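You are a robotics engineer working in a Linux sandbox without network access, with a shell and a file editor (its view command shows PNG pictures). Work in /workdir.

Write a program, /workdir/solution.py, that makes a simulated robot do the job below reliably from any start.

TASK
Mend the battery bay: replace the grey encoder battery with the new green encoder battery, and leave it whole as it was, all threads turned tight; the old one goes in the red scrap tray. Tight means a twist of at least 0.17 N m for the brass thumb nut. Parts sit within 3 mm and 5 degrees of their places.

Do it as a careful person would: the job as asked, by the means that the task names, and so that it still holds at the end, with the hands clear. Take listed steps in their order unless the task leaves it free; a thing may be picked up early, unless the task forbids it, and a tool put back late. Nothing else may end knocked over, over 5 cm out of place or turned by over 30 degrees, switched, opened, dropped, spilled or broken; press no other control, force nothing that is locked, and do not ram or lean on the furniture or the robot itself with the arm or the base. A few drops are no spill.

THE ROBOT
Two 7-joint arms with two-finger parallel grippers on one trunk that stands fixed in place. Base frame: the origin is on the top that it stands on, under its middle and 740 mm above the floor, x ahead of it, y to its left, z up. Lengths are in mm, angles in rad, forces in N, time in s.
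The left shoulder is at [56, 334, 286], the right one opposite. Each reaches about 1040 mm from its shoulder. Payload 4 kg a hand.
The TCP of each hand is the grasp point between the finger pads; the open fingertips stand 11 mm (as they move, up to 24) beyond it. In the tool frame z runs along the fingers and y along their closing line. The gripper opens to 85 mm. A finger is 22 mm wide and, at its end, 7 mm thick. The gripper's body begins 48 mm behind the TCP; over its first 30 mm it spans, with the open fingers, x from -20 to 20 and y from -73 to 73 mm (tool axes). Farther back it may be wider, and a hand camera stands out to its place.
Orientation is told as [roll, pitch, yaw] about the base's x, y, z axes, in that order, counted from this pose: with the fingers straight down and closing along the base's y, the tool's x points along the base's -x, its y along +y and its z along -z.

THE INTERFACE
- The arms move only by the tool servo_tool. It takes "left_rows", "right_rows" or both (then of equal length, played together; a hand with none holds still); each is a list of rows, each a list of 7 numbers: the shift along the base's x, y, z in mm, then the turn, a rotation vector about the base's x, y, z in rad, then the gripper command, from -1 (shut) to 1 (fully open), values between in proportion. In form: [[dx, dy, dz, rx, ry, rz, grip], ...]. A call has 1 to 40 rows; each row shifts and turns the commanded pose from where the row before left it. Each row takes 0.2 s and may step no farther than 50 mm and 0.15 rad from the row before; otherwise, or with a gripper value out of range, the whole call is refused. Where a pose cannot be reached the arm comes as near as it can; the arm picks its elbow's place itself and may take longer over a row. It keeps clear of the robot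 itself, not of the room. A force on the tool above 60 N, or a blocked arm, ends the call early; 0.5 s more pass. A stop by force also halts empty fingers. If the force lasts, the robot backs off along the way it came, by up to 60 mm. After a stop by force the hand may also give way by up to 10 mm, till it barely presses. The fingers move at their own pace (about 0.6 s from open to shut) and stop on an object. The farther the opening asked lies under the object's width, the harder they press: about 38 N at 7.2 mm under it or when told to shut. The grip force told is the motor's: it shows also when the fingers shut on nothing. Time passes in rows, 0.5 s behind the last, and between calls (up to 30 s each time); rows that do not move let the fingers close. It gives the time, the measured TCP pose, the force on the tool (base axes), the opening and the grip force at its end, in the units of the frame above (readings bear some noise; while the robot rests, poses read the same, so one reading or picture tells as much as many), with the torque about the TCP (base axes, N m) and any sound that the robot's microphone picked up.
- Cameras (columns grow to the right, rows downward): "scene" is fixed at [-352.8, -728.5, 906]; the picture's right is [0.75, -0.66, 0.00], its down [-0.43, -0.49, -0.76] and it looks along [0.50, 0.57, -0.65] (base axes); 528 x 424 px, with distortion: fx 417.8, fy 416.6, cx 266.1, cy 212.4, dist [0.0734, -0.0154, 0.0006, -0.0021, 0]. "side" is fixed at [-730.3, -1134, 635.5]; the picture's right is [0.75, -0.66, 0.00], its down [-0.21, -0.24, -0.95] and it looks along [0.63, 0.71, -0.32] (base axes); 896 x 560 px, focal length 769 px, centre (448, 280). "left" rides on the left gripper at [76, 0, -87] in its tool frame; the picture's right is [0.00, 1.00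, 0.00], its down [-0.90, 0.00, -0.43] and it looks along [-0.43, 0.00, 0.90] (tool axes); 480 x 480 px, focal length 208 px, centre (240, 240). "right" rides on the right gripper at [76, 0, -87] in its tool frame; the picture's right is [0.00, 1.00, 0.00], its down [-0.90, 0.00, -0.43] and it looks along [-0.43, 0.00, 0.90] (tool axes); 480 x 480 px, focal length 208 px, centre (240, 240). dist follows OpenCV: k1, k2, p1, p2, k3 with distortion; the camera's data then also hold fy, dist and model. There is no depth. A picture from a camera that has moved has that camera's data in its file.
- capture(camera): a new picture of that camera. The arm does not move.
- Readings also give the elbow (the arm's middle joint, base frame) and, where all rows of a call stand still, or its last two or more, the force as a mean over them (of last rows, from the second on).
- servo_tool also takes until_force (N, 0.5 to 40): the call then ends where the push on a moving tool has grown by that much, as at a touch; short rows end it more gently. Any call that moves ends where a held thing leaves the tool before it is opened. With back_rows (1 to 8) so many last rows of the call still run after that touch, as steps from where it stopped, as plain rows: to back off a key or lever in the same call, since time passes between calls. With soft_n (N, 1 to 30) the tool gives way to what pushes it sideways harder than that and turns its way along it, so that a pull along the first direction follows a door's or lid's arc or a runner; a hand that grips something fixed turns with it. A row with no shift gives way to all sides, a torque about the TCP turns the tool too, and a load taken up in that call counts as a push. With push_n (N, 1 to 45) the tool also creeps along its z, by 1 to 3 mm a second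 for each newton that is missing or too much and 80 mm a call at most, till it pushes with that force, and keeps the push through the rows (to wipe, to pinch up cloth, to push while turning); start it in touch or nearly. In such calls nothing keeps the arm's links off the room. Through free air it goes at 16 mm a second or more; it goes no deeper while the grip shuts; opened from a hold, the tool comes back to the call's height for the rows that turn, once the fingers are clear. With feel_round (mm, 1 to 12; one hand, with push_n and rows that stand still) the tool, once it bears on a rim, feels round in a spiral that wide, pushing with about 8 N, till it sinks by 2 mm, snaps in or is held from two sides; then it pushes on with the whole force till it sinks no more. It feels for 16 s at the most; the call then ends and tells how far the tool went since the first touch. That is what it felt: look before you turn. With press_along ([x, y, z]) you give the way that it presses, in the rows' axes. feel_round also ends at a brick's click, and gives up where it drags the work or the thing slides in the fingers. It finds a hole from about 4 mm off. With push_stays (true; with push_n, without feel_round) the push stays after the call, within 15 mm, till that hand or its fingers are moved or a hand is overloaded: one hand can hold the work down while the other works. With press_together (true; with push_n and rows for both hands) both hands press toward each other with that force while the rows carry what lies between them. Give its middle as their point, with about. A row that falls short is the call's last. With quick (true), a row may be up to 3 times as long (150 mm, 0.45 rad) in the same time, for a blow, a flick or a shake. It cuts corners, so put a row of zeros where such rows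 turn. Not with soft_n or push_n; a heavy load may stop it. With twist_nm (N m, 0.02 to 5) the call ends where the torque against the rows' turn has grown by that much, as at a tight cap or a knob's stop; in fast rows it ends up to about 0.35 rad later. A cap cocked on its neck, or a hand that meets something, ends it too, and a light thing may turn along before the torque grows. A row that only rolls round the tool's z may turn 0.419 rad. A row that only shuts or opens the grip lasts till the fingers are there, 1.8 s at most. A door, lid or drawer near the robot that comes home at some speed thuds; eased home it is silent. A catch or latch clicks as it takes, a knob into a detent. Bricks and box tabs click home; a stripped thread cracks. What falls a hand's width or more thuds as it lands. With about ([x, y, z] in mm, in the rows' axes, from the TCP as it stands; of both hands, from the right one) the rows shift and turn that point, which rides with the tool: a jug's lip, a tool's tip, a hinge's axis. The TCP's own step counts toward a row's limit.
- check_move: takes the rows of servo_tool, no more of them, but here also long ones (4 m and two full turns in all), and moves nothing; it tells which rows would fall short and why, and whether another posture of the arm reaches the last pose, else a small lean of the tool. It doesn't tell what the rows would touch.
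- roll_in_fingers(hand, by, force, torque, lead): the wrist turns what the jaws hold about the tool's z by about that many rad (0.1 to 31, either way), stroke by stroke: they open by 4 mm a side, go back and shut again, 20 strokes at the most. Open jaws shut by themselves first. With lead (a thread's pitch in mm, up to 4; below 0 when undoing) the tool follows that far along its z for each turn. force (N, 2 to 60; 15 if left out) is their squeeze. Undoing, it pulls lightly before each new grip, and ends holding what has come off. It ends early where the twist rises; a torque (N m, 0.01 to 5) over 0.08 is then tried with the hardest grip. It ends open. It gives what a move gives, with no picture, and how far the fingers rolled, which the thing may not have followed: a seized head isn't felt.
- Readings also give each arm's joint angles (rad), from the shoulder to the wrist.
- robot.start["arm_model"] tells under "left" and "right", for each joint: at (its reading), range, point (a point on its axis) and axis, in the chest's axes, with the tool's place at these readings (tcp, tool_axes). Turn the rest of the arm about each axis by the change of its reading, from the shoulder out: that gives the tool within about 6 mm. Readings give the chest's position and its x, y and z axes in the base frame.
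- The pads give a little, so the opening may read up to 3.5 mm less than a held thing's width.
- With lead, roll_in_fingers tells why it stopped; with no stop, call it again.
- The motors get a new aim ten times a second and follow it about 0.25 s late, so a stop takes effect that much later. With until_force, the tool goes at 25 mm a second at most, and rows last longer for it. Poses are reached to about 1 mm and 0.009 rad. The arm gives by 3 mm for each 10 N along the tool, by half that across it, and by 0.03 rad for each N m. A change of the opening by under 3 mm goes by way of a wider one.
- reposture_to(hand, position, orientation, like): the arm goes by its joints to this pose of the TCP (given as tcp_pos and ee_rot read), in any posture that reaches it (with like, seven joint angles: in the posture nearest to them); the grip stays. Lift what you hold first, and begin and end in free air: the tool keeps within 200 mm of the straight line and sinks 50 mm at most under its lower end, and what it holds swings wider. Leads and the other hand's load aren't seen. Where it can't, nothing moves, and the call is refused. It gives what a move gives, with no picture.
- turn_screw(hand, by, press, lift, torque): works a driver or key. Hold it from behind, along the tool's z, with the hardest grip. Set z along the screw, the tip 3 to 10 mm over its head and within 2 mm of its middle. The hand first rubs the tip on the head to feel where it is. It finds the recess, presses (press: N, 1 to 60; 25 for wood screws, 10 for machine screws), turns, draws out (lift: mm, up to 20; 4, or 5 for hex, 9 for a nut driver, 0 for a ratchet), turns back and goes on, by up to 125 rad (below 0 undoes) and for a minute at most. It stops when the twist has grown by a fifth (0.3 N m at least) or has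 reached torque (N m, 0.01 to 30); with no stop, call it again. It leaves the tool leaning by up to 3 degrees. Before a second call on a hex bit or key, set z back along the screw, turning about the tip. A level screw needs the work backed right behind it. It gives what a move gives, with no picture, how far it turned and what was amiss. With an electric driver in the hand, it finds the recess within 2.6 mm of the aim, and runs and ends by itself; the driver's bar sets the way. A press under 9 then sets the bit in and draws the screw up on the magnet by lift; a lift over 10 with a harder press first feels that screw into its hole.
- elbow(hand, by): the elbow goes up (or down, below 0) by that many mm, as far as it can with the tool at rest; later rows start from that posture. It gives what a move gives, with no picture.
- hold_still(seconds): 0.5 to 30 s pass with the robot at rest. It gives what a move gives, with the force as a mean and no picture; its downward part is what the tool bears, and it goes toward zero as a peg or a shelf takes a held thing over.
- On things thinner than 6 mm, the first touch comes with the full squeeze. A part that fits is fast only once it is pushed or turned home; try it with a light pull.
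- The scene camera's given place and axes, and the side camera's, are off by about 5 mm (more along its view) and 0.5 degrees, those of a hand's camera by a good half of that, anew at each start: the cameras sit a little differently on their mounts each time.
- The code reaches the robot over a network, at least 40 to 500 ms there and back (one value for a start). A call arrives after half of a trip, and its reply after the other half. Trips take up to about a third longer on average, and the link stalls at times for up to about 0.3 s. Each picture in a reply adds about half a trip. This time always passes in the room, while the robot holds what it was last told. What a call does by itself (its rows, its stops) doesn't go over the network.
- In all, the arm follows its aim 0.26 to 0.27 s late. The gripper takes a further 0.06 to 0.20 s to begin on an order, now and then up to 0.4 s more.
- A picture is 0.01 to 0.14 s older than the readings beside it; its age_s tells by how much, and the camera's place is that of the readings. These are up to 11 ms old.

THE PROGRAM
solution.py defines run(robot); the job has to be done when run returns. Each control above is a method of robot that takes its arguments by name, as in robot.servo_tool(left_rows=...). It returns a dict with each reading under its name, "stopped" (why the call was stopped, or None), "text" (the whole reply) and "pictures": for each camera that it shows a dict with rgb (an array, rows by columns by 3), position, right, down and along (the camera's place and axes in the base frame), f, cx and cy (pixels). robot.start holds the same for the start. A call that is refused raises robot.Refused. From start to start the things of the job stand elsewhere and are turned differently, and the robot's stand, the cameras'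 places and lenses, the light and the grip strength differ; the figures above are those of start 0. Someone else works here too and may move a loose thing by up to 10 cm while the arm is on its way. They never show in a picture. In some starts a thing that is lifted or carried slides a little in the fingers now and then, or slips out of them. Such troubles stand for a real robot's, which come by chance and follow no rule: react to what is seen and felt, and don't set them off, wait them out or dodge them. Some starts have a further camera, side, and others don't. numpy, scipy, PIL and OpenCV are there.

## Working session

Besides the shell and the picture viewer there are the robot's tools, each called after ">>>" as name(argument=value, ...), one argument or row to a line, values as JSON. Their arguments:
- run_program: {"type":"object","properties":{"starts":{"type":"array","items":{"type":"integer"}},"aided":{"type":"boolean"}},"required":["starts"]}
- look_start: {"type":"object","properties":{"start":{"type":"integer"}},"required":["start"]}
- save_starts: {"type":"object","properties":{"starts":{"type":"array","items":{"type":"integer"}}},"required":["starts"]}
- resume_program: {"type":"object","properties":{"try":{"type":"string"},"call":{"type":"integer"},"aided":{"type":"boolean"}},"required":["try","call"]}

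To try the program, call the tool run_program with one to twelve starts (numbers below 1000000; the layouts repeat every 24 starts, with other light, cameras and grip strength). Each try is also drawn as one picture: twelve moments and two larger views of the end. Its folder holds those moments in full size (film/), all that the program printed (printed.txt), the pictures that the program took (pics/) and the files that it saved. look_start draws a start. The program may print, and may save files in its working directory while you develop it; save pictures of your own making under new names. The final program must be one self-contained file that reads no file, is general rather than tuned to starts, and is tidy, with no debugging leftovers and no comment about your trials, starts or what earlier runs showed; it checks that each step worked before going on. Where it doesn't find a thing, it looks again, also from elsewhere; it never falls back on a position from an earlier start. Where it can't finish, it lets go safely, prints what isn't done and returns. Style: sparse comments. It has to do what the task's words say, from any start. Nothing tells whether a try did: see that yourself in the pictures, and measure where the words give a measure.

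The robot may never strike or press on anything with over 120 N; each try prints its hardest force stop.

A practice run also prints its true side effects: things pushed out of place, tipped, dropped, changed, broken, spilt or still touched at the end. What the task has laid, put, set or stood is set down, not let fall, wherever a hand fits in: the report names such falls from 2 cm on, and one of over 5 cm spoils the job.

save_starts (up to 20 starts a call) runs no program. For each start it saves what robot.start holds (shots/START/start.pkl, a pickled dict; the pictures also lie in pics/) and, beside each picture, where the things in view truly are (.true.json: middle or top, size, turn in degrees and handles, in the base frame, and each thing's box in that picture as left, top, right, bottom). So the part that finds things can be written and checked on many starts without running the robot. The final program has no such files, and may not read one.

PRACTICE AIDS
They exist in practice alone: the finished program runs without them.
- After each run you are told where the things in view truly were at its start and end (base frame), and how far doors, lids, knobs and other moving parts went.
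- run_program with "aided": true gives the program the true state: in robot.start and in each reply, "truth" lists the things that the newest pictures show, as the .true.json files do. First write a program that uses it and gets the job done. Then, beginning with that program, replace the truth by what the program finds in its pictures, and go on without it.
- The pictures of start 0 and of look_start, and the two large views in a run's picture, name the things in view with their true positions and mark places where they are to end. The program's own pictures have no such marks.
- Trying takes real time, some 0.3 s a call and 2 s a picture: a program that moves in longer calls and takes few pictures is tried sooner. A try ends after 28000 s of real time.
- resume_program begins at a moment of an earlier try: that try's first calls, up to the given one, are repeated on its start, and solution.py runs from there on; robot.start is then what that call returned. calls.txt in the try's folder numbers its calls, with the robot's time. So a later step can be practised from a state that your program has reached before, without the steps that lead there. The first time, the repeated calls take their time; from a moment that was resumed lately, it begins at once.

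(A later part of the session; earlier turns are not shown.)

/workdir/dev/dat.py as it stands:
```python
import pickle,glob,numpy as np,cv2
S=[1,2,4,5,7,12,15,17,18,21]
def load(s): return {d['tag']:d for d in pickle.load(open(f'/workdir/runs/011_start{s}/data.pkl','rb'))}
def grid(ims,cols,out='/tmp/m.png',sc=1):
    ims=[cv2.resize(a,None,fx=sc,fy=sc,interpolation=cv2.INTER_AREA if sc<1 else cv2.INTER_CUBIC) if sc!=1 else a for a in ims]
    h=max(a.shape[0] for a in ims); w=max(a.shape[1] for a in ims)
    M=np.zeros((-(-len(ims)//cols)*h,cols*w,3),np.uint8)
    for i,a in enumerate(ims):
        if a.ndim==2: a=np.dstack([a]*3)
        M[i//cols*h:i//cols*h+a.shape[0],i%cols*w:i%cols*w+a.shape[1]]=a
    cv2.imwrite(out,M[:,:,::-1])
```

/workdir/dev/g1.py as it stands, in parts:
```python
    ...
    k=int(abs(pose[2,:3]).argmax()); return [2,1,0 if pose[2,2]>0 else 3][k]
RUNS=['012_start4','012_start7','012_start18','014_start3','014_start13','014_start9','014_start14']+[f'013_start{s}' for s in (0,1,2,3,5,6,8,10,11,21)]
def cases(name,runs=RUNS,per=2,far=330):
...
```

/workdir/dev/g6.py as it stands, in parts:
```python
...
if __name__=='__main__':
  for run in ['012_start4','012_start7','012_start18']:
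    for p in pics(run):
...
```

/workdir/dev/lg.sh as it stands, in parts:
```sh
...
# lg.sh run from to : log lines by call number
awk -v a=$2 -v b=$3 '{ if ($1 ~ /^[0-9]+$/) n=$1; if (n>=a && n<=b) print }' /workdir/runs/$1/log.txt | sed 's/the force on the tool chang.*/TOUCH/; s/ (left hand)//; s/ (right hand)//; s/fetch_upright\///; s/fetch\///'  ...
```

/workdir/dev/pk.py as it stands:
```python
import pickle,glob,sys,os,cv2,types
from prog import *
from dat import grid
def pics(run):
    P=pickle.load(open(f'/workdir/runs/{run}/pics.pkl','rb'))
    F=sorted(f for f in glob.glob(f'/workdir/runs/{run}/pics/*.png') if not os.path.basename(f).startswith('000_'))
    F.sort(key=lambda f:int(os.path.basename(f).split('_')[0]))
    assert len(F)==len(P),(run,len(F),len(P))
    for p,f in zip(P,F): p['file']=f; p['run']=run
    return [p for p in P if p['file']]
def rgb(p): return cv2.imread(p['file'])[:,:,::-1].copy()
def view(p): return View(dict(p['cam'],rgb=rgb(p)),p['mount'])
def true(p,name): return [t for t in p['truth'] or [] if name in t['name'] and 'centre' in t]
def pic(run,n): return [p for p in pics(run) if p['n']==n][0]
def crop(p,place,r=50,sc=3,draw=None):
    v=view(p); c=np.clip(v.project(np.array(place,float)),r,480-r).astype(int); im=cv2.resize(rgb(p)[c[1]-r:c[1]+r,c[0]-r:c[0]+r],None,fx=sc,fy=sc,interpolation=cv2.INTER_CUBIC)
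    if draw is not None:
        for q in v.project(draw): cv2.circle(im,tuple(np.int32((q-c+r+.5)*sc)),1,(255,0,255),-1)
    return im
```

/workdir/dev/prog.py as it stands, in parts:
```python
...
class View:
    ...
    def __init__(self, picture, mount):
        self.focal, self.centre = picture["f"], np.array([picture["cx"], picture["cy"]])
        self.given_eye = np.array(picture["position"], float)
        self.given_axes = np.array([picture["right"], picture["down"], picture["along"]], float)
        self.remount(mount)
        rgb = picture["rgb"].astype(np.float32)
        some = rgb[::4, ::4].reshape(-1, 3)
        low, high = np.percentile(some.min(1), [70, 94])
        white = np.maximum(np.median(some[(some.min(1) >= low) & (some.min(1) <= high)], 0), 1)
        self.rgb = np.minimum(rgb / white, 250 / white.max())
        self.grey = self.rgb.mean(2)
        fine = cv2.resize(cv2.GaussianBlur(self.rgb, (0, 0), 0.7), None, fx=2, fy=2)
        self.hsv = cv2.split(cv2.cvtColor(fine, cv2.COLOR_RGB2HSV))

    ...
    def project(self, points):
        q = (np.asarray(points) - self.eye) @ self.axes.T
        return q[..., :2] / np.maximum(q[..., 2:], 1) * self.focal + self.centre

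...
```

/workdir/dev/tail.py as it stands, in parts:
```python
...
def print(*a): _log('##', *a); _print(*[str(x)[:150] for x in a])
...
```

```bash
cd /workdir/runs; f() { sed 's/the force on the tool chang.*/TOUCH/; s/ (left hand)//; s/ (right hand)//; s/fetch\/pick\///; s/ F [^ ]* T [^ ]*//; s/ red\[.*//' | cut -c1-175; }; for r in 015_start3 015_start13 015_start9; do echo == $r; grep -B4 -A2 '## Setback' $r/log.txt | f; done; grep -h proud\  015*/log.txt | grep -v /; for r in 015*; do grep -o ' e[0-9]* ' $r/log.txt | tr -d ' e' | sort -n | tail -1; done
```

```text
== 015_start3
181 t415 L remove_nut/touch p 114.9,56.2,120.5 r 0.1,-0.2,180.0 q 0.3,-0.1,0.6,-1.2 e65 w 24.6 
182 t416 L remove_nut/lift/touch p 115.8,56.7,138.2 r 0.2,-0.2,180.0 q 0.3,-0.1,0.7,-1.2 e67 w 24.6 
183 t417 L remove_nut/lift/move p 115.4,56.1,152.8 r 0.2,-0.2,179.9 q 0.3,-0.1,0.7,-1.3 e62 w 24.6 
184 t420 L remove_nut/take_off/lay_aside/set_down/carry/travel/glide/move p 103.3,-118.8,152.8 r -0.3,-0.1,179.9 q 0.2,-0.1,0.9,-1.3 e58 w 19.1 STOP row 7: the held thing left
## Setback: the left thumb nut slipped out of the fingers
185 remove_nut/take_off/lay_aside/pick/locate/look_round/look PIC cov[115,0,87]y-90.0t0 gre[78,-121,13]y-112.0t0 bra[112,-29,93]y106.0t34 bra[116,-190,8]y96.0t0 gre[115,0,63]y
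     sight left thumb nut 0.67 [118.7 -31.3  94. ] 71.9 up [0. 1. 0.] 6.1s
== 015_start13
191 t429 L take_off/lay_aside/pick/take/lift/touch p 115.9,0.9,130.4 r 0.0,-0.1,89.7 q -0.0,0.0,0.7,0.2 e93 w 14.1 
192 t430 L take_off/lay_aside/pick/take/lift/move p 116.1,0.9,152.1 r 0.0,-0.1,89.7 q -0.0,0.0,0.8,0.2 e88 w 14.1 
193 t438 L take_off/lay_aside/set_down/carry/travel/swing p 116.3,0.7,152.4 r 0.0,0.0,-30.1 q -0.1,0.0,0.8,2.2 e91 w 14.1 
194 t439 L take_off/lay_aside/set_down/carry/travel/glide/move p 69.2,-111.6,152.2 r 0.1,0.1,-30.2 q -0.1,0.1,0.9,2.1 e83 w 3.7 STOP row 6: the held thing left the tool; the c
## Setback: the cover slipped out of the fingers
195 take_off/lay_aside/pick/locate/look_round/look PIC cov[-5,-157,10]y129.0t0 gre[175,-216,13]y-165.0t0 bra[35,-131,8]y99.0t0 bra[81,-143,8]y90.0t0 gre[115,0,63]y-90.0t0
     sight cover 0.85 [  -4.1 -155.6   12. ] 128.0 up [0. 0. 1.] 2.4s
--
278 t639 L fit_cover/take/descend/touch p 34.9,-191.0,30.2 r 0.1,-0.2,-0.2 q -0.0,0.1,0.7,1.5 e60 w 27.0 
279 t640 L fit_cover/take/descend/move p 35.0,-190.9,31.5 r 0.1,-0.2,-0.2 q -0.0,0.1,0.7,1.5 e61 w 27.0 
280 t641 L fit_cover/take/grip p 35.7,-190.5,31.4 r 0.0,-0.2,-0.2 q -0.0,0.1,0.7,1.5 e58 w 14.2 
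281 t643 L fit_cover/take/lift/move p 34.4,-191.7,137.5 r -0.2,-0.2,-0.2 q -0.1,0.1,1.0,1.5 e62 w 3.4 STOP row 7: the held thing left the tool; the commanded pose is now the 
## Setback: the cover slipped out of the fingers
282 t644 L draw_back/move p 34.9,-190.5,148.7 r 0.0,-0.2,-0.2 q -0.1,0.1,1.0,1.5 e64 w 3.4 
283 t645 L draw_back/move p 34.5,-192.0,152.1 r 0.0,-0.2,-0.2 q -0.1,0.1,1.0,1.5 e65 w 3.4 
--
     sight cover 0.9 [  33.6 -188.5   12. ] -0.6 up [0. 0. 1.] 2.8s
294 t671 L fit_cover/take/move p 33.8,-188.6,70.1 r 0.0,-0.2,179.0 q -0.0,-0.0,0.8,-1.6 e53 w 26.9 
295 fit_cover/take/confirm/look PIC cov[34,-188,10]y180.0t0 gre[115,0,63]y-90.0t0 bra[35,-131,8]y99.0t0 bra[81,-143,8]y90.0t0 gre[73,191,17]y-40.0t0
     sight cover 0.49 [  40.1 -189.5   17. ] -1.3 up [0. 0. 1.] 1.9s
## Setback: the cover is not where it was
296 t675 L draw_back/move p 34.3,-189.1,153.4 r 0.1,-0.2,179.0 q -0.0,-0.0,1.0,-1.6 e54 w 26.9 
297 t676 L fit_cover/take/travel/move p 39.7,-189.4,151.6 r 0.1,-0.2,179.0 q -0.0,-0.0,1.0,-1.6 e58 w 26.9 
298 fit_cover/take/confirm/look PIC cov[34,-188,10]y180.0t0 gre[115,0,63]y-90.0t0 bra[35,-131,8]y99.0t0 bra[81,-143,8]y90.0t0 gre[73,191,17]y-40.0t0
     sight cover 0.89 [  33.5 -188.2   12. ] -0.6 up [0. 0. 1.] 2.1s
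## Setback: the cover is not where it was
299 t681 L fit_cover/take/travel/glide/move p 115.4,2.3,151.1 r 0.1,0.1,179.1 q -0.0,0.0,0.7,-1.4 e86 w 26.9 
300 t690 L fit_cover/take/travel/swing p 115.1,0.7,151.6 r -0.2,-0.1,-0.4 q -0.1,0.0,0.8,1.7 e92 w 26.9 
== 015_start9
     sight left thumb nut 0.97 [  36.9 -127.4    8. ] -0.0 up [0. 0. 1.] 0.0s
364 t900 L fit_nut/start_nut/take/move p 36.7,-126.9,66.4 r 0.1,0.0,0.1 q -0.1,0.1,0.7,1.5 e67 w 36.8 
365 fit_nut/start_nut/take/confirm/look PIC cov[115,-1,87]y-90.0t0 gre[115,0,63]y-90.0t0 bra[-24,-80,8]y91.0t2 bra[115,-56,90]y156.0t0 gre[76,190,17]y-35.0t0
     sight left thumb nut 0.96 [ -9.4 -90.1   8. ] -0.0 up [0. 0. 1.] 0.0s
## Setback: the left thumb nut is not where it was
366 t903 L draw_back/move p 37.6,-127.3,153.2 r 0.0,0.0,0.1 q -0.1,0.0,0.9,1.5 e66 w 36.8 
367 t909 L fit_nut/start_nut/take/travel/swing p 37.6,-126.9,152.8 r 0.0,-0.3,89.7 q -0.0,0.0,0.9,-0.0 e57 w 36.8 
368 t910 L fit_nut/start_nut/take/travel/glide/move p -9.4,-89.9,152.2 r -0.1,0.5,90.2 q -0.0,0.0,0.9,-0.2 e38 w 36.8 
369 fit_nut/start_nut/take/confirm/look PIC cov[115,-1,87]y-90.0t0 gre[115,0,63]y-90.0t0 bra[-32,-74,8]y91.0t0 bra[115,-56,90]y156.0t0 gre[76,190,17]y-35.0t0
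     sight left thumb nut 0.98 [-31.3 -73.3   8. ] -0.0 up [0. 0. 1.] 0.0s
## Setback: the left thumb nut is not where it was
370 t914 L fit_nut/start_nut/fetch/lay_aside/pick/take/travel/swing p -9.4,-90.0,152.2 r -0.1,0.2,60.1 q 0.0,0.0,0.9,0.4 e34 w 36.8 
371 t916 L fit_nut/start_nut/fetch/lay_aside/pick/take/travel/glide/move p -29.3,-97.9,153.1 r 0.1,-7.5,60.2 q 0.0,0.0,1.1,0.3 e12 w 36.8 
--
380 t928 L fit_nut/start_nut/fetch/lay_aside/set_down/carry/travel/glide/move p -50.7,-107.8,152.3 r 0.2,-7.5,60.1 q -0.2,0.1,1.1,0.1 e32 w 24.1 
381 t929 L fit_nut/start_nut/fetch/lay_aside/set_down/carry/travel/glide/move p -50.6,-107.7,151.6 r -0.2,-0.5,60.1 q -0.2,0.1,0.9,0.1 e41 w 24.1 
382 t930 L fit_nut/start_nut/fetch/lay_aside/set_down/carry/travel/glide/move p -17.0,-135.4,152.7 r -0.1,-7.5,60.0 q -0.2,0.2,1.1,0.2 e47 w 23.1  heard: thud
383 t931 L fit_nut/start_nut/fetch/lay_aside/set_down/carry/travel/glide/move p -4.6,-144.6,153.1 r -0.3,-10.1,60.0 q -0.2,0.2,1.2,0.2 e42 w 13.6 STOP row 2: the held thing le
## Setback: the left thumb nut slipped out of the fingers
384 fit_nut/start_nut/locate/look_round/look PIC cov[115,-1,87]y-90.0t0 gre[115,0,63]y-90.0t0 bra[-463,-356,-708]y56.0t44 bra[115,-56,90]y156.0t0 gre[76,190,17]y-35.0t0
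     sight left thumb nut 0.0 2.4s
--
443 t1147 L fit_nut/start_nut/fetch/lay_aside/pick/take/travel/glide/move p 139.6,-13.0,215.2 r 0.1,-19.7,108.8 q -0.1,0.0,1.4,-0.1 e122 w 36.9 
444 t1148 L fit_nut/start_nut/fetch/lay_aside/pick/take/travel/glide/move p 127.1,-82.6,151.4 r -0.3,-30.1,109.2 q -0.1,-0.0,1.6,-0.2 e143 w 36.9 
445 fit_nut/start_nut/fetch/lay_aside/pick/take/confirm/look PIC cov[115,-1,87]y-90.0t0 gre[115,0,63]y-90.0t0 bra[-591,-349,-732]y155.0t180 bra[115,-56,90]y156.0t0 gre[76,190,
     sight left thumb nut 0.0 0.4s
## Setback: the left thumb nut is not where it was
446 fit_nut/start_nut/locate/look_round/look PIC cov[115,-1,87]y-90.0t0 gre[115,0,63]y-90.0t0 bra[-591,-349,-732]y155.0t180 bra[115,-56,90]y156.0t0 gre[76,190,17]y-35.0t0
     sight left thumb nut 0.0 3.6s
     proud 0.16
     proud 0.16
     proud 0.16
     proud 0.16
     proud 0.26
     proud 0.16
     proud 0.16
196
193
198
195
```

```bash
cd /workdir/runs; f() { sed 's/the force on the tool chang.*/TOUCH/; s/ (left hand)//; s/ (right hand)//; s/[a-z_\/]*\/\([a-z_]*\/[a-z_]*\)/\1/; s/ F [^ ]* T [^ ]*//; s/ red\[.*//; s/gre\[[^ ]* //g' | cut -c1-150; }; awk '$1>=185 && $1<=215 || (/sight left/ && n++<6)' 015_start3/log.txt | grep 'PIC\|sight\|grip' | f; grep PIC 015_start3/log.txt | tail -1 | f; echo; grep 'sight left' 015_start9/log.txt | tail -38 | grep -v ' 0.0 [0-9.]*s' | cut -c27-90; grep -B2 '## Set' 015_start1/log.txt | sed 's/.*PIC.*gre\(.*\) bra.* bra.*/\1/' | cut -c1-100; grep 'tighten' 015_start1/log.txt | grep -o 'T [^ ]*' | cut -d, -f3 | tr '\n' ' '
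```

```text
185 look_round/look PIC cov[115,0,87]y-90.0t0 bra[112,-29,93]y106.0t34 bra[116,-190,8]y96.0t0 gre[115,0,63]y-90.0t0
     sight left thumb nut 0.67 [118.7 -31.3  94. ] 71.9 up [0. 1. 0.] 6.1s
187 look_round/look PIC cov[115,0,87]y-90.0t0 bra[112,-29,93]y106.0t34 bra[116,-190,8]y96.0t0 gre[115,0,63]y-90.0t0
     sight left thumb nut 0.65 [113.5 -32.1  90. ] 7.4 up [0. 0. 1.] 5.9s
191 look_round/look PIC cov[115,0,87]y-90.0t0 bra[112,-29,93]y106.0t34 bra[116,-190,8]y96.0t0 gre[115,0,63]y-90.0t0
     sight left thumb nut 0.42 [108.8  45.7   8. ] 0.0 up [0. 0. 1.] 2.8s
193 look_round/look PIC cov[115,0,87]y-90.0t0 bra[112,-29,93]y106.0t34 bra[116,-190,8]y96.0t0 gre[115,0,63]y-90.0t0
     sight left thumb nut 0.0 2.5s
197 look_round/look PIC cov[115,0,87]y-90.0t0 bra[112,-29,93]y106.0t34 bra[116,-190,8]y96.0t0 gre[115,0,63]y-90.0t0
     sight left thumb nut 0.0 3.4s
201 look_round/look PIC cov[115,0,87]y-90.0t0 bra[112,-29,93]y106.0t34 bra[116,-190,8]y96.0t0 gre[115,0,63]y-90.0t0
     sight left thumb nut 0.73 [113.5 -32.   90. ] 1.4 up [0. 0. 1.] 5.5s
203 look_round/look PIC cov[115,0,87]y-90.0t0 bra[112,-29,93]y106.0t34 bra[116,-190,8]y96.0t0 gre[115,0,63]y-90.0t0
204 t483 L take/grip p 114.7,0.0,200.7 r 0.2,0.1,-0.3 q -0.0,0.0,0.9,1.7 e83 w 37.0 
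207 confirm/look PIC cov[115,0,87]y-90.0t0 bra[112,-29,93]y106.0t34 bra[116,-190,8]y96.0t0 gre[115,0,63]y-90.0t0
209 confirm/look PIC cov[115,0,87]y-90.0t0 bra[112,-29,93]y106.0t34 bra[116,-190,8]y96.0t0 gre[115,0,63]y-90.0t0
212 t497 L take/grip p 112.1,-32.6,109.1 r 0.2,0.4,89.1 q -0.0,0.0,0.6,0.2 e94 w 23.5 
215 set_down/look PIC cov[115,0,87]y-90.0t0 bra[196,-252,138]y116.0t32 bra[116,-190,8]y96.0t0 gre[115,0,63]y-90.0t0
531 look_round/look PIC cov[115,1,86]y-90.0t0 bra[115,56,90]y84.0t0 bra[115,-56,90]y163.0t0 gre[13,174,17]y-104.0t0

0.98 [-31.3 -73.3   8. ] -0.0 up [0. 0. 1.] 0.0s
0.99 [-30.7 -72.8   8. ] -0.0 up [0. 0. 1.] 0.0s
0.96 [-31.1 -73.3   8. ] -0.0 up [0. 0. 1.] 0.0s
0.52 [154.6  20.8   8. ] -0.0 up [0. 0. 1.] 1.8s
0.56 [ 87.5 -75.1   8. ] 0.0 up [0. 0. 1.] 4.6s
0.51 [121.4  -7.8  94. ] -90.2 up [0. 1. 0.] 1.3s
0.52 [ 87.3 -75.3   8. ] 0.0 up [0. 0. 1.] 6.3s
0.6 [ 140.4 -142.8    8. ] 173.3 up [ 0.  0. -1.] 6.0s
0.45 [ 154.3 -179.4    8. ] -0.0 up [0. 0. 1.] 4.1s
1.0 [115.5 -49.2  94. ] 18.9 up [0. 1. 0.] 6.3s
0.44 [161.9  24.    8. ] -0.0 up [0. 0. 1.] 2.1s
0.55 [100.6  63.1   8. ] -0.0 up [0. 0. 1.] 2.6s
0.56 [ 87.  -75.7   8. ] 0.0 up [0. 0. 1.] 6.6s
0.49 [120.5  -8.3  94. ] -89.8 up [0. 1. 0.] 1.2s
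0.45 [ 87.8 -75.    8. ] 0.0 up [0. 0. 1.] 6.1s
0.62 [ 138.3 -146.1   12. ] 133.9 up [0. 1. 0.] 5.9s
0.44 [ 154.5 -176.3    8. ] -0.0 up [0. 0. 1.] 4.7s
0.69 [120.1 -41.9  94. ] 26.7 up [0. 1. 0.] 6.2s
[102,-230,13]y-99.0t0
     sight green battery 0.96 [  91.3 -233.4   12.5] -98.4 up [0. 0. 1.] 0.0s
## Setback: the green battery is not where it was
--
[102,-230,13]y-99.0t0
     sight green battery 0.99 [ 101.6 -230.8   12.5] -98.6 up [0. 0. 1.] 0.0s
## Setback: the green battery is not where it was
-0.01 0.20 0.16 0.10 0.19 0.32 0.35 0.23 0.44 -0.02 -0.07 0.12 0.11 0.23 0.21 0.19 0.27 0.38 0.29 0.40 -0.01 
```

```bash
cd /workdir/dev; cat > s3.py <<'E'
from pk import *
G={0:[],1:[],2:[]}
for run in ['014_start3','014_start13','014_start9','014_start14','012_start7','012_start18']:
    for p in pics(run):
        for t in true(p,'thumb'):
            c=np.array(t['centre'],float)
            if 40<c[2]<110 or c[2]<0 or p['bay'] is None: continue
            e=np.array(p['cam']['position']); 
            if norm(e-c)>275: continue
            v=view(p); q=v.project(c)
            if not (30<q[0]<450 and 30<q[1]<(290 if c[2]>100 else 255)): continue
            r=int(19*208/norm(e-c)); im=cv2.resize(crop(p,c,r,1),(150,150),interpolation=cv2.INTER_CUBIC); cv2.putText(im,f"{run[9:]}:{p['n']} d{norm(e-c):.0f}",(2,12),0,.4,(255,0,0)); G[round(t['tilt']/90)].append(im)
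print({k:len(v) for k,v in G.items()})
pick=lambda L,n:([L[int(i)] for i in np.linspace(0,len(L)-1,n)] if len(L)>n else L+[L[0]*0]*(n-len(L)))
grid(pick(G[0],20)+pick(G[2],20)+pick(G[1],20),10)
E
python3 s3.py
```

```text
{0: 199, 1: 141, 2: 29}
```

View /tmp/m.png

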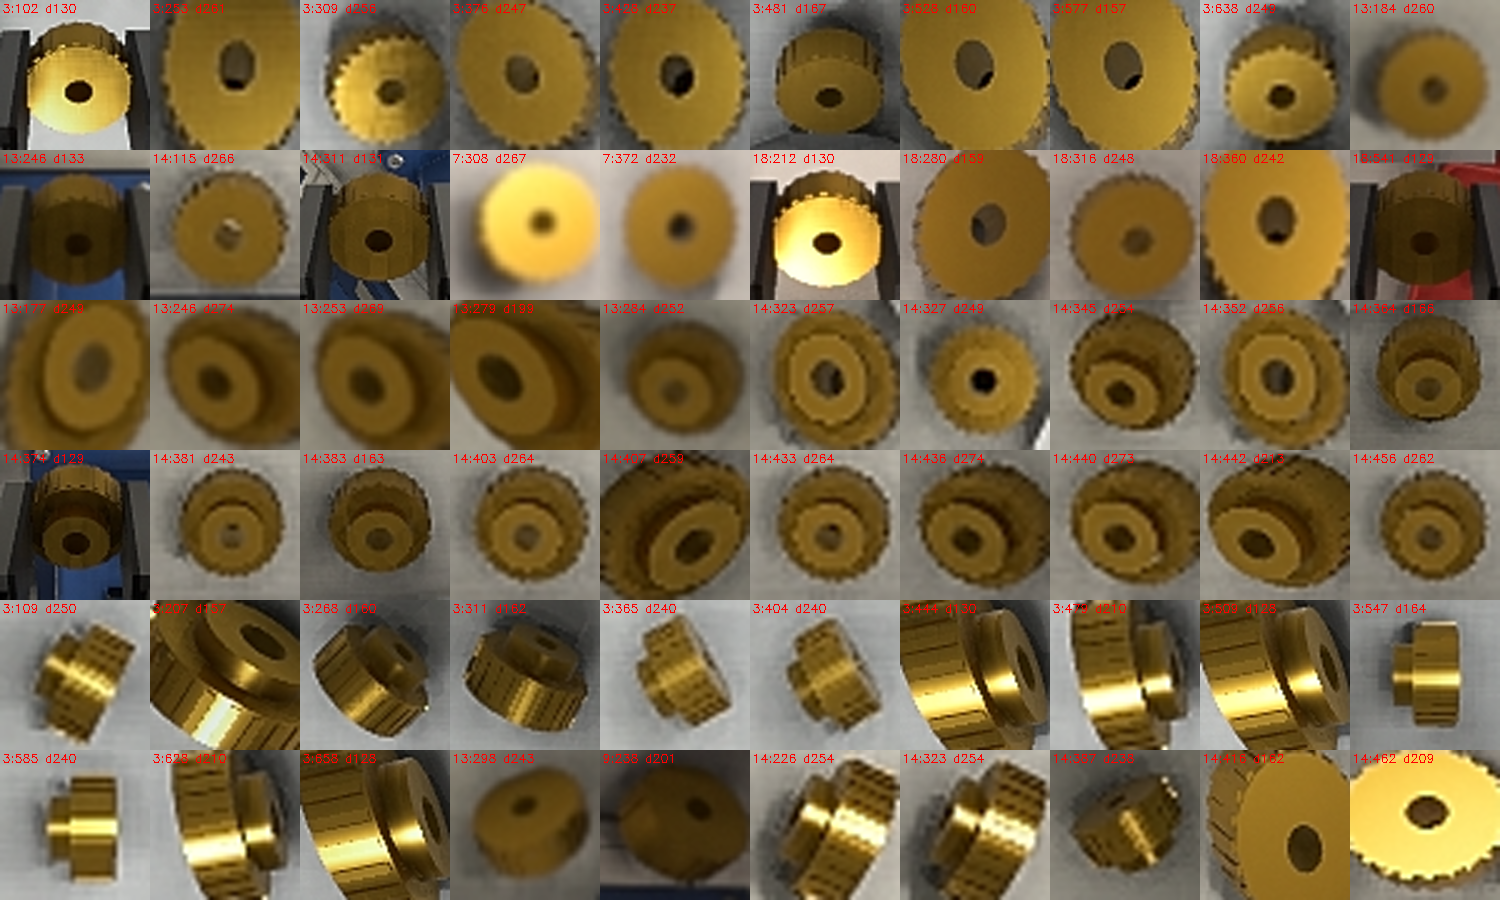

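```bash
cd /workdir/dev; cat p1_geo.py; cat build.sh; cat tail.py
```

```text
"""Mend the battery bay: swap the encoder battery, refit the cover and tighten both thumb nuts.

Lengths are in mm and angles in degrees unless named otherwise; poses are 4 x 4 matrices.
"""
import itertools
from contextlib import suppress
from typing import NamedTuple

import cv2
import numpy as np
from numpy.linalg import inv, norm
from scipy.ndimage import map_coordinates
from scipy.optimize import least_squares, minimize
from scipy.spatial.transform import Rotation

TIGHT_NM = 0.34
PITCH = 1.0
STUD_SPACING = 112.0
FINGER_WIDTH = 22.0
TRAVEL_Z = 152.0
BENCH_MIDDLE, BENCH_DEPTH = 105.0, 335.0
DOWN = np.diag([-1.0, 1.0, -1.0, 1.0])


class Setback(Exception):
    """A step went wrong in a way that another try may mend."""


class Failure(Exception):
    """The job cannot be finished."""


# ---------------------------------------------------------------- geometry

def frame(place=(0, 0, 0), yaw=0.0, pitch=0.0, roll=0.0):
    pose = np.eye(4)
    pose[:3, :3] = Rotation.from_euler("xyz", [roll, pitch, yaw], degrees=True).as_matrix()
    pose[:3, 3] = place
    return pose


def upright(place, yaw):
    return frame(place, yaw) @ DOWN


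def shifted(pose, by):
    return frame(by) @ pose


def raised(pose, by):
    return shifted(pose, (0, 0, by))


def at_height(pose, z):
    return raised(pose, z - pose[2, 3])


def backed(hand, by):
    return hand @ frame((0, 0, -by))


def hovering(hand):
    """The hand drawn back along its own axis to the height at which it travels."""
    return backed(hand, max(0.0, (TRAVEL_Z - hand[2, 3]) / -hand[2, 2]))


def apply(pose, points):
    """The points under a pose, or under each of a stack of poses."""
    moved = np.asarray(points, float) @ np.swapaxes(pose[..., :3, :3], -1, -2)
    return moved + (pose[:3, 3] if pose.ndim == 2 else pose[:, None, :3, 3])


def wrap(angle):
    return (angle + 180) % 360 - 180


def heading(pose):
    return np.degrees(np.arctan2(-pose[..., 0, 1], pose[..., 1, 1]))


def lean(hand):
    return np.degrees(np.arccos(np.clip(-hand[..., 2, 2], -1, 1)))


def turn_between(a, b):
    return Rotation.from_matrix(b[:3, :3] @ a[:3, :3].T).as_rotvec()


def distance(a, b):
    return norm(a[:3, 3] - b[:3, 3])


def angle(a, b):
    return np.degrees(norm(turn_between(a, b)))


def between(a, b):
    """Closely spaced poses on the straight way from a to b."""
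    share = np.linspace(0, 1, 2 + int(max(distance(a, b) / 12, angle(a, b) / 8)))[:, None]
    poses = np.tile(np.eye(4), (len(share), 1, 1))
    poses[:, :3, :3] = Rotation.from_rotvec(share * turn_between(a, b)).as_matrix() @ a[:3, :3]
    poses[:, :3, 3] = a[:3, 3] + share * (b[:3, 3] - a[:3, 3])
    return poses


def ring(radius, z, count=32):
    a = np.arange(count) * 2 * np.pi / count
    return np.c_[radius * np.cos(a), radius * np.sin(a), np.full(count, float(z))]


def slab(length, width, low, high, radius=0.0):
    return np.vstack([ring(radius, z, 12 if radius else 1) + [x * (length / 2 - radius), y * (width / 2 - radius), 0]
                      for x in (-1, 1) for y in (-1, 1) for z in (low, high)])


def rectangle_edges(length, width, z, spacing=3.0):
    """Rows of point and direction along a level rectangle."""
    xs = np.linspace(2 - length / 2, length / 2 - 2, int(length / spacing))
    ys = np.linspace(2 - width / 2, width / 2 - 2, int(width / spacing * 1.5))
    return np.array([[x, s * width / 2, z, 1, 0, 0] for s in (-1, 1) for x in xs]
                    + [[s * length / 2, y, z, 0, 1, 0] for s in (-1, 1) for y in ys])


def circle_edges(x, z, radius):
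    unit = ring(1, 0, 24)
    return np.c_[unit * radius + [x, 0, z], -unit[:, 1], unit[:, 0], unit[:, 2]]


def slid(pose, x, y, yaw):
    """The pose shifted and turned about the vertical through it."""
    return frame(pose[:3, 3] + [x, y, 0], yaw) @ shifted(pose, -pose[:3, 3])


def level_poses(place, span, step, yaws):
    shifts = np.arange(-span, span + 0.1, step)
    offsets = np.array([(x, y, 0) for x in shifts for y in shifts])
    poses = np.repeat([frame(place, yaw) for yaw in yaws], len(offsets), 0)
    poses[:, :3, 3] += np.tile(offsets, (len(yaws), 1))
    return poses


def on_bench(places):
    return (places[..., 0] > -80) & (places[..., 0] < BENCH_DEPTH) & (abs(places[..., 1]) < 400)


def outside(excess):
    return norm(np.maximum(excess, 0), axis=-1) + np.minimum(excess.max(-1), 0)


def box_gap(points, pose, half):
    return outside(abs((points - pose[:3, 3]) @ pose[:3, :3]) - half)


def rod_gap(points, a, b, radius):
    length = norm(np.subtract(b, a))
    offset, axis = points - np.add(a, b) / 2, np.subtract(b, a) / length
    return outside(np.stack([norm(np.cross(offset, axis), axis=-1) - radius, abs(offset @ axis) - length / 2], -1))


def fingertip(opening):
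    """How far the fingertips stand beyond the TCP."""
    return np.sqrt(57.15 ** 2 - (opening / 2 - 5.3) ** 2) - 33.0


def hand_balls(opening):
    """The hand as rows of x, y, z and radius in the tool frame."""
    y, tip = opening / 2, fingertip(opening)
    finger = [(7.5, y + 3.5, tip - 3.5, 3.7), (0, y + 3.5, tip - 3.5, 3.7), (6, y + 5, tip - 13, 5),
              (5, y + 6, tip - 24, 6.5), (4, y + 10, tip - 39, 10), (5, y + 18, tip - 57, 15),
              (8, 52 + y / 4, y / 2.5 - 88, 12), (0, 20, -70, 22)]
    balls = [(a * x, b * y, z, r) for x, y, z, r in finger for a in (-1, 1) for b in (-1, 1)]
    balls += [(0, 0, z, 39) for z in range(-100, -280, -30)] + [(0, 0, -310, 56), (74, 0, -104, 23)]
    return np.array(balls + [(52, y, -150, 18) for y in (-32, 0, 32)])


# ---------------------------------------------------------------- the things

BLACK, WHITE, STEEL, BENCH = (0.33, 0.33, 0.33), (1.15, 1.15, 1.15), (0.75, 0.76, 0.79), (0.9, 0.9, 0.9)
GREY, GREEN, BRASS = (0.64, 0.65, 0.68), (0.34, 0.68, 0.42), (0.8, 0.6, 0.2)
RED, BLUE = (0.75, 0.24, 0.22), (0.22, 0.32, 0.6)
UPRIGHT, ON_SIDE, ON_END, UPSIDE_DOWN = frame(), frame(roll=90), frame(pitch=90), frame(roll=180)


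class Floor(NamedTuple):
    place: np.ndarray
    colour: tuple


class Grasp(NamedTuple):
    hand: np.ndarray
    width: float
    cost: float


class Targets(NamedTuple):
    poses: np.ndarray
    costs: np.ndarray
    lean: float
    taken_again: bool = False


class Thing:
    """A loose thing. Its origin is the middle of the block that the fingers take it by.

    The outline is that of its part with the given hue. Its parts are convex and stacked along its z.
    Each attitude comes with the turn after which it looks the same again. Others can lie on its deck.
    """
    half = None
    hue = None
    outline = None
    parts = None
    attitudes = None
    deck = None
    symmetry = 180
    grip_depth = 19.0
    plain_turn = 90
    closing_axes = [frame(yaw=yaw) for yaw in (0, 180)]

    def __init__(self, name):
        self.name = name
        self.pose = None
        self.seated = False
        self.fallen = False

    def lose(self):
        self.pose, self.seated, self.fallen = None, False, True

    def boxes(self):
        return [(np.eye(4), self.half)]

    def corners(self):
        """Points spread over the thing's outside."""
        return np.vstack([apply(pose, list(itertools.product(*[np.linspace(-h, h, 2 + int(h / 12)) for h in half])))
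                          for pose, half in self.boxes()])

    def resting(self, pose, floor=0.0):
        return raised(pose, floor - apply(pose, self.corners())[:, 2].min())

    def like(self, pose, other):
        """Of the poses in which the thing looks the same, the one nearest to another."""
        return min((pose @ frame(yaw=yaw) for yaw in range(0, 360, self.symmetry)), key=lambda same: angle(same, other))

    def width(self, axis):
        return 2 * norm(self.half * axis)

    def plain_grasp(self, side):
        """The upright grasp with which the arm of that side best seats the thing."""
        hand = backed(upright((0, 0, 0), 90 + self.plain_turn * side), self.grip_depth)
        return Grasp(hand, self.width(hand[:3, 1]), 0)

    def grasps(self):
        """Ways to take the thing as it lies, with the hand's pose in the thing's frame."""
        for turn in self.closing_axes:
            closing = self.pose @ turn
            if abs(closing[2, 1]) > 0.4:
                continue
            width = self.width(turn[:3, 1])
            for pitch in (0,) if self.seated else (0, 15, -15, 30, -30, 45, -45):
                hand = frame(self.pose[:3, 3], heading(closing), pitch) @ DOWN
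                slope = np.radians(abs(pitch))
                above_floor = fingertip(width) + (2 + FINGER_WIDTH / 2 * np.sin(slope) - self.half[2]) / np.cos(slope)
                yield Grasp(inv(self.pose) @ backed(hand, max(self.grip_depth, above_floor)), width,
                            abs(pitch) / 6 + width / 10)


class Nut(Thing):
    half = np.array([12.0, 12.0, 8.0])
    hue = "brass"
    symmetry = 2
    parts = [(slab(14, 14, -8, -5, 7), BRASS), (np.vstack([ring(12.4, -5), ring(12.4, 6.8), ring(11.3, 8)]), BRASS),
             (ring(3, 8.1), (0.25, 0.2, 0.08))]
    attitudes = [(UPRIGHT, 2), (ON_SIDE, 360), (UPSIDE_DOWN, 2)]
    outline = np.vstack([ring(12.9, -5), ring(12.9, 6.3), ring(11.3, 8)])
    closing_axes = [frame(yaw=yaw) for yaw in range(0, 360, 30)]
    entry = 18.0

    def __init__(self, name, side):
        super().__init__(name)
        self.seat = frame((side * STUD_SPACING / 2, 0, 90))
        self.rise = 0.0


class Battery(Thing):
    half = np.array([26.0, 15.0, 12.5])
    outline = np.vstack([slab(52.4, 30.4, -3.3, 8.3, 4.5), slab(49.8, 27.8, 8.3, 11.3, 3.2), slab(43.8, 21.8, 11.3, 12.7)])
    shell = np.vstack([slab(46, 24, -6, 12.5), slab(50, 28, -5, 11.6, 2), slab(52, 30, -3, 9.5, 3)])
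    attitudes = [(UPRIGHT, 180), (ON_SIDE, 360), (ON_END, 360), (UPSIDE_DOWN, 180)]
    grip_depth = 22.0
    plain_turn = 0
    closing_axes = [frame(yaw=yaw) for yaw in range(0, 360, 90)] + [frame(roll=90), frame(roll=-90)]
    seat = frame((0, 0, 62.5))
    entry = 12.0

    def __init__(self, name, colour, hue=None):
        super().__init__(name)
        self.hue = hue
        self.parts = [(slab(52, 30, -12.5, -6), BLACK), (self.shell, colour), (slab(40, 19, 12.5, 12.6), WHITE)]


class Cover(Thing):
    half = np.array([17.0, 7.0, 7.0])
    edges = np.vstack([rectangle_edges(140, 46, -7, 4.0), circle_edges(-STUD_SPACING / 2, -7, 3.6),
                       circle_edges(STUD_SPACING / 2, -7, 3.6)])
    deck = (-9.5, (70.0, 23.0, 2.5), STEEL)
    seat = frame((0, 0, 89))
    entry = 22.0

    def boxes(self):
        return super().boxes() + [(frame((0, 0, -9.5)), np.array([70.0, 23.0, 2.5]))]


class Tray(Thing):
    half = np.array([60.0, 55.0, 12.5])
    hue = "red"
    outline = slab(121, 111, -10.5, 11, 10)
    deck = (-10.5, (60.0, 55.0, 2.0), RED)

    def boxes(self):
        walls = [(frame((s * 57.5, 0, 0)), np.array([2.5, 55, 12.5])) for s in (-1, 1)]
        walls += [(frame((0, s * 52.5, 0)), np.array([60, 2.5, 12.5])) for s in (-1, 1)]
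        return walls


class Leaflet:
    """The leaning card behind the bay; its frame has x into the card and z up its slope."""
    slope = 18.0
    half = np.array([40.0, 230.0, 140.0])

    def __init__(self, x, y, yaw):
        self.foot = frame((x, 0, 0), yaw) @ frame((0, y, 0), pitch=self.slope)
        self.pose = self.foot @ frame((self.half[0], 0, self.half[2]))

    def hides(self, eye, point):
        a, b = apply(inv(self.foot), [eye, point])
        if a[0] * b[0] >= 0:
            return False
        hit = a + (b - a) * a[0] / (a[0] - b[0])
        return abs(hit[1]) < self.half[1] - 15 and hit[2] < 2 * self.half[2]
#!/bin/bash
cd /workdir/dev
cat p1_geo.py p2_see.py p3_arm.py p4_job.py > prog.py
if [ "$1" = dev ]; then cat prog.py tail.py $2 > ../solution.py; else cp prog.py ../solution.py; fi
python3 -c "import ast;ast.parse(open('../solution.py').read())" && wc -l prog.py


# ==== DEV ====
import pickle as _pk, traceback as _tb, sys as _sys, time as _time
_run, _print = run, print
_LOG = []; _PICS = []; _J = []
def _log(*a): _LOG.append(' '.join(str(x) for x in a))
def print(*a): _log('##', *a); _print(*[str(x)[:150] for x in a])
def _where():
    f, n = _sys._getframe(2), []
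    while f and f.f_code.co_name not in ('persist', 'run'):
        if f.f_code.co_name not in ('servo',): n.append(f.f_code.co_name)
        f = f.f_back
    return '/'.join(n[::-1])
class _Proxy:
    def __init__(s, r): s.r, s.start, s.Refused, s.n = r, r.start, r.Refused, 0
    def __getattr__(s, name):
        def call(**k):
            s.n += 1
            try: t = getattr(s.r, name)(**k)
            except s.r.Refused as e:
                _log(s.n, _where(), 'REFUSED', e, k if name != 'servo_tool' else ''); raise
            if name == 'capture':
                tr = [x for x in t.get('truth', []) if any(w in x['name'] for w in ('thumb', 'battery cover', 'encoder b', 'scrap'))]
                _log(s.n, _where(), 'PIC', *[f"{x['name'].split()[0][:3] if 'cover' not in x['name'] else 'cov'}{[round(v) for v in x.get('centre', x.get('top'))]}y{x.get('yaw')}t{x.get('tilt')}".replace(' ', '') for x in tr])
                a = [a for a in _J[0].arms if a.name == k['camera']]
                if a:
                    a = a[0]
                    _PICS.append(dict(n=s.n, where=_where(), hand=a.name, cam={q: v for q, v in t['pictures'][k['camera']].items() if q != 'rgb'}, pose=a.pose, w=a.width, mount=a.mount, bay=a.bay, load=a.load and a.load.name, grasp=a.grasp and a.grasp.hand, truth=t.get('truth'), leaflet=_J[0].cell.leaflet and _J[0].cell.leaflet.foot, known={x.name: x.pose for x in _J[0].cell.things}))
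                return t
            h = k.get('hand') or ('left' if 'left_rows' in k else 'right' if 'right_rows' in k else _J[0].arm.name)
            extra = [l for l in t['text'].split('\n') if not l.startswith(('left_', 'right_', 'chest', 'time', 'truth', 'left joints', 'right joints', 'stopped'))]
            f = lambda v, d=1: ','.join(f'{x:.{d}f}' for x in v)
            _log(s.n, f"t{t['time']:.0f}", h[0].upper(), _where(), 'p', f(t[h + '_tcp_pos']), 'r', f(np.degrees(t[h + '_ee_rot'])), 'q', f(np.array(t[h + '_joint angles'])[[2, 4, 5, 6]]), 'e%.0f' % t[h + '_elbow'][0], 'F', f(t[h + '_ft_force']), 'T', f(t[h + '_torque'], 2), 'w', t[h + '_grip_width'], (t['stopped'] or '')[:90].replace('stopped in ', 'STOP '), *[e[:140] for e in extra])
            return t
        return call
_init, _sight = Job.__init__, Job.sight
def _i(s, r): _J.append(s); _init(s, r)
def _s(s, thing, view, *a, **k):
    t0 = _time.process_time(); r = _sight(s, thing, view, *a, **k)
    _log('     sight', thing.name, round(float(r[1]), 2), *(() if r[2] is None else (r[2][:3, 3].round(1), round(heading(r[2]), 1), 'up', r[2][2, :3].round(0) + 0)), f'{_time.process_time() - t0:.1f}s'); return r
Job.__init__, Job.sight = _i, _s
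_sp = Job.standing_proud
def _p2(s, n):
    r = _sp(s, n); _log('     proud', round(r, 2)); return r
Job.standing_proud = _p2
_cal = calibrate
def calibrate(*a):
    r = _cal(*a); _log('     calibrate', r[0].round(2), r[1][:3, 3].round(2), round(heading(r[1]), 2)); return r
def run(robot):
    try: _run(_Proxy(robot))
    except Exception:
        _log(_tb.format_exc()); _print(_tb.format_exc()[-600:])
    open('log.txt', 'w').write('\n'.join(_LOG) + '\n'); _pk.dump(_PICS, open('pics.pkl', 'wb'))
```

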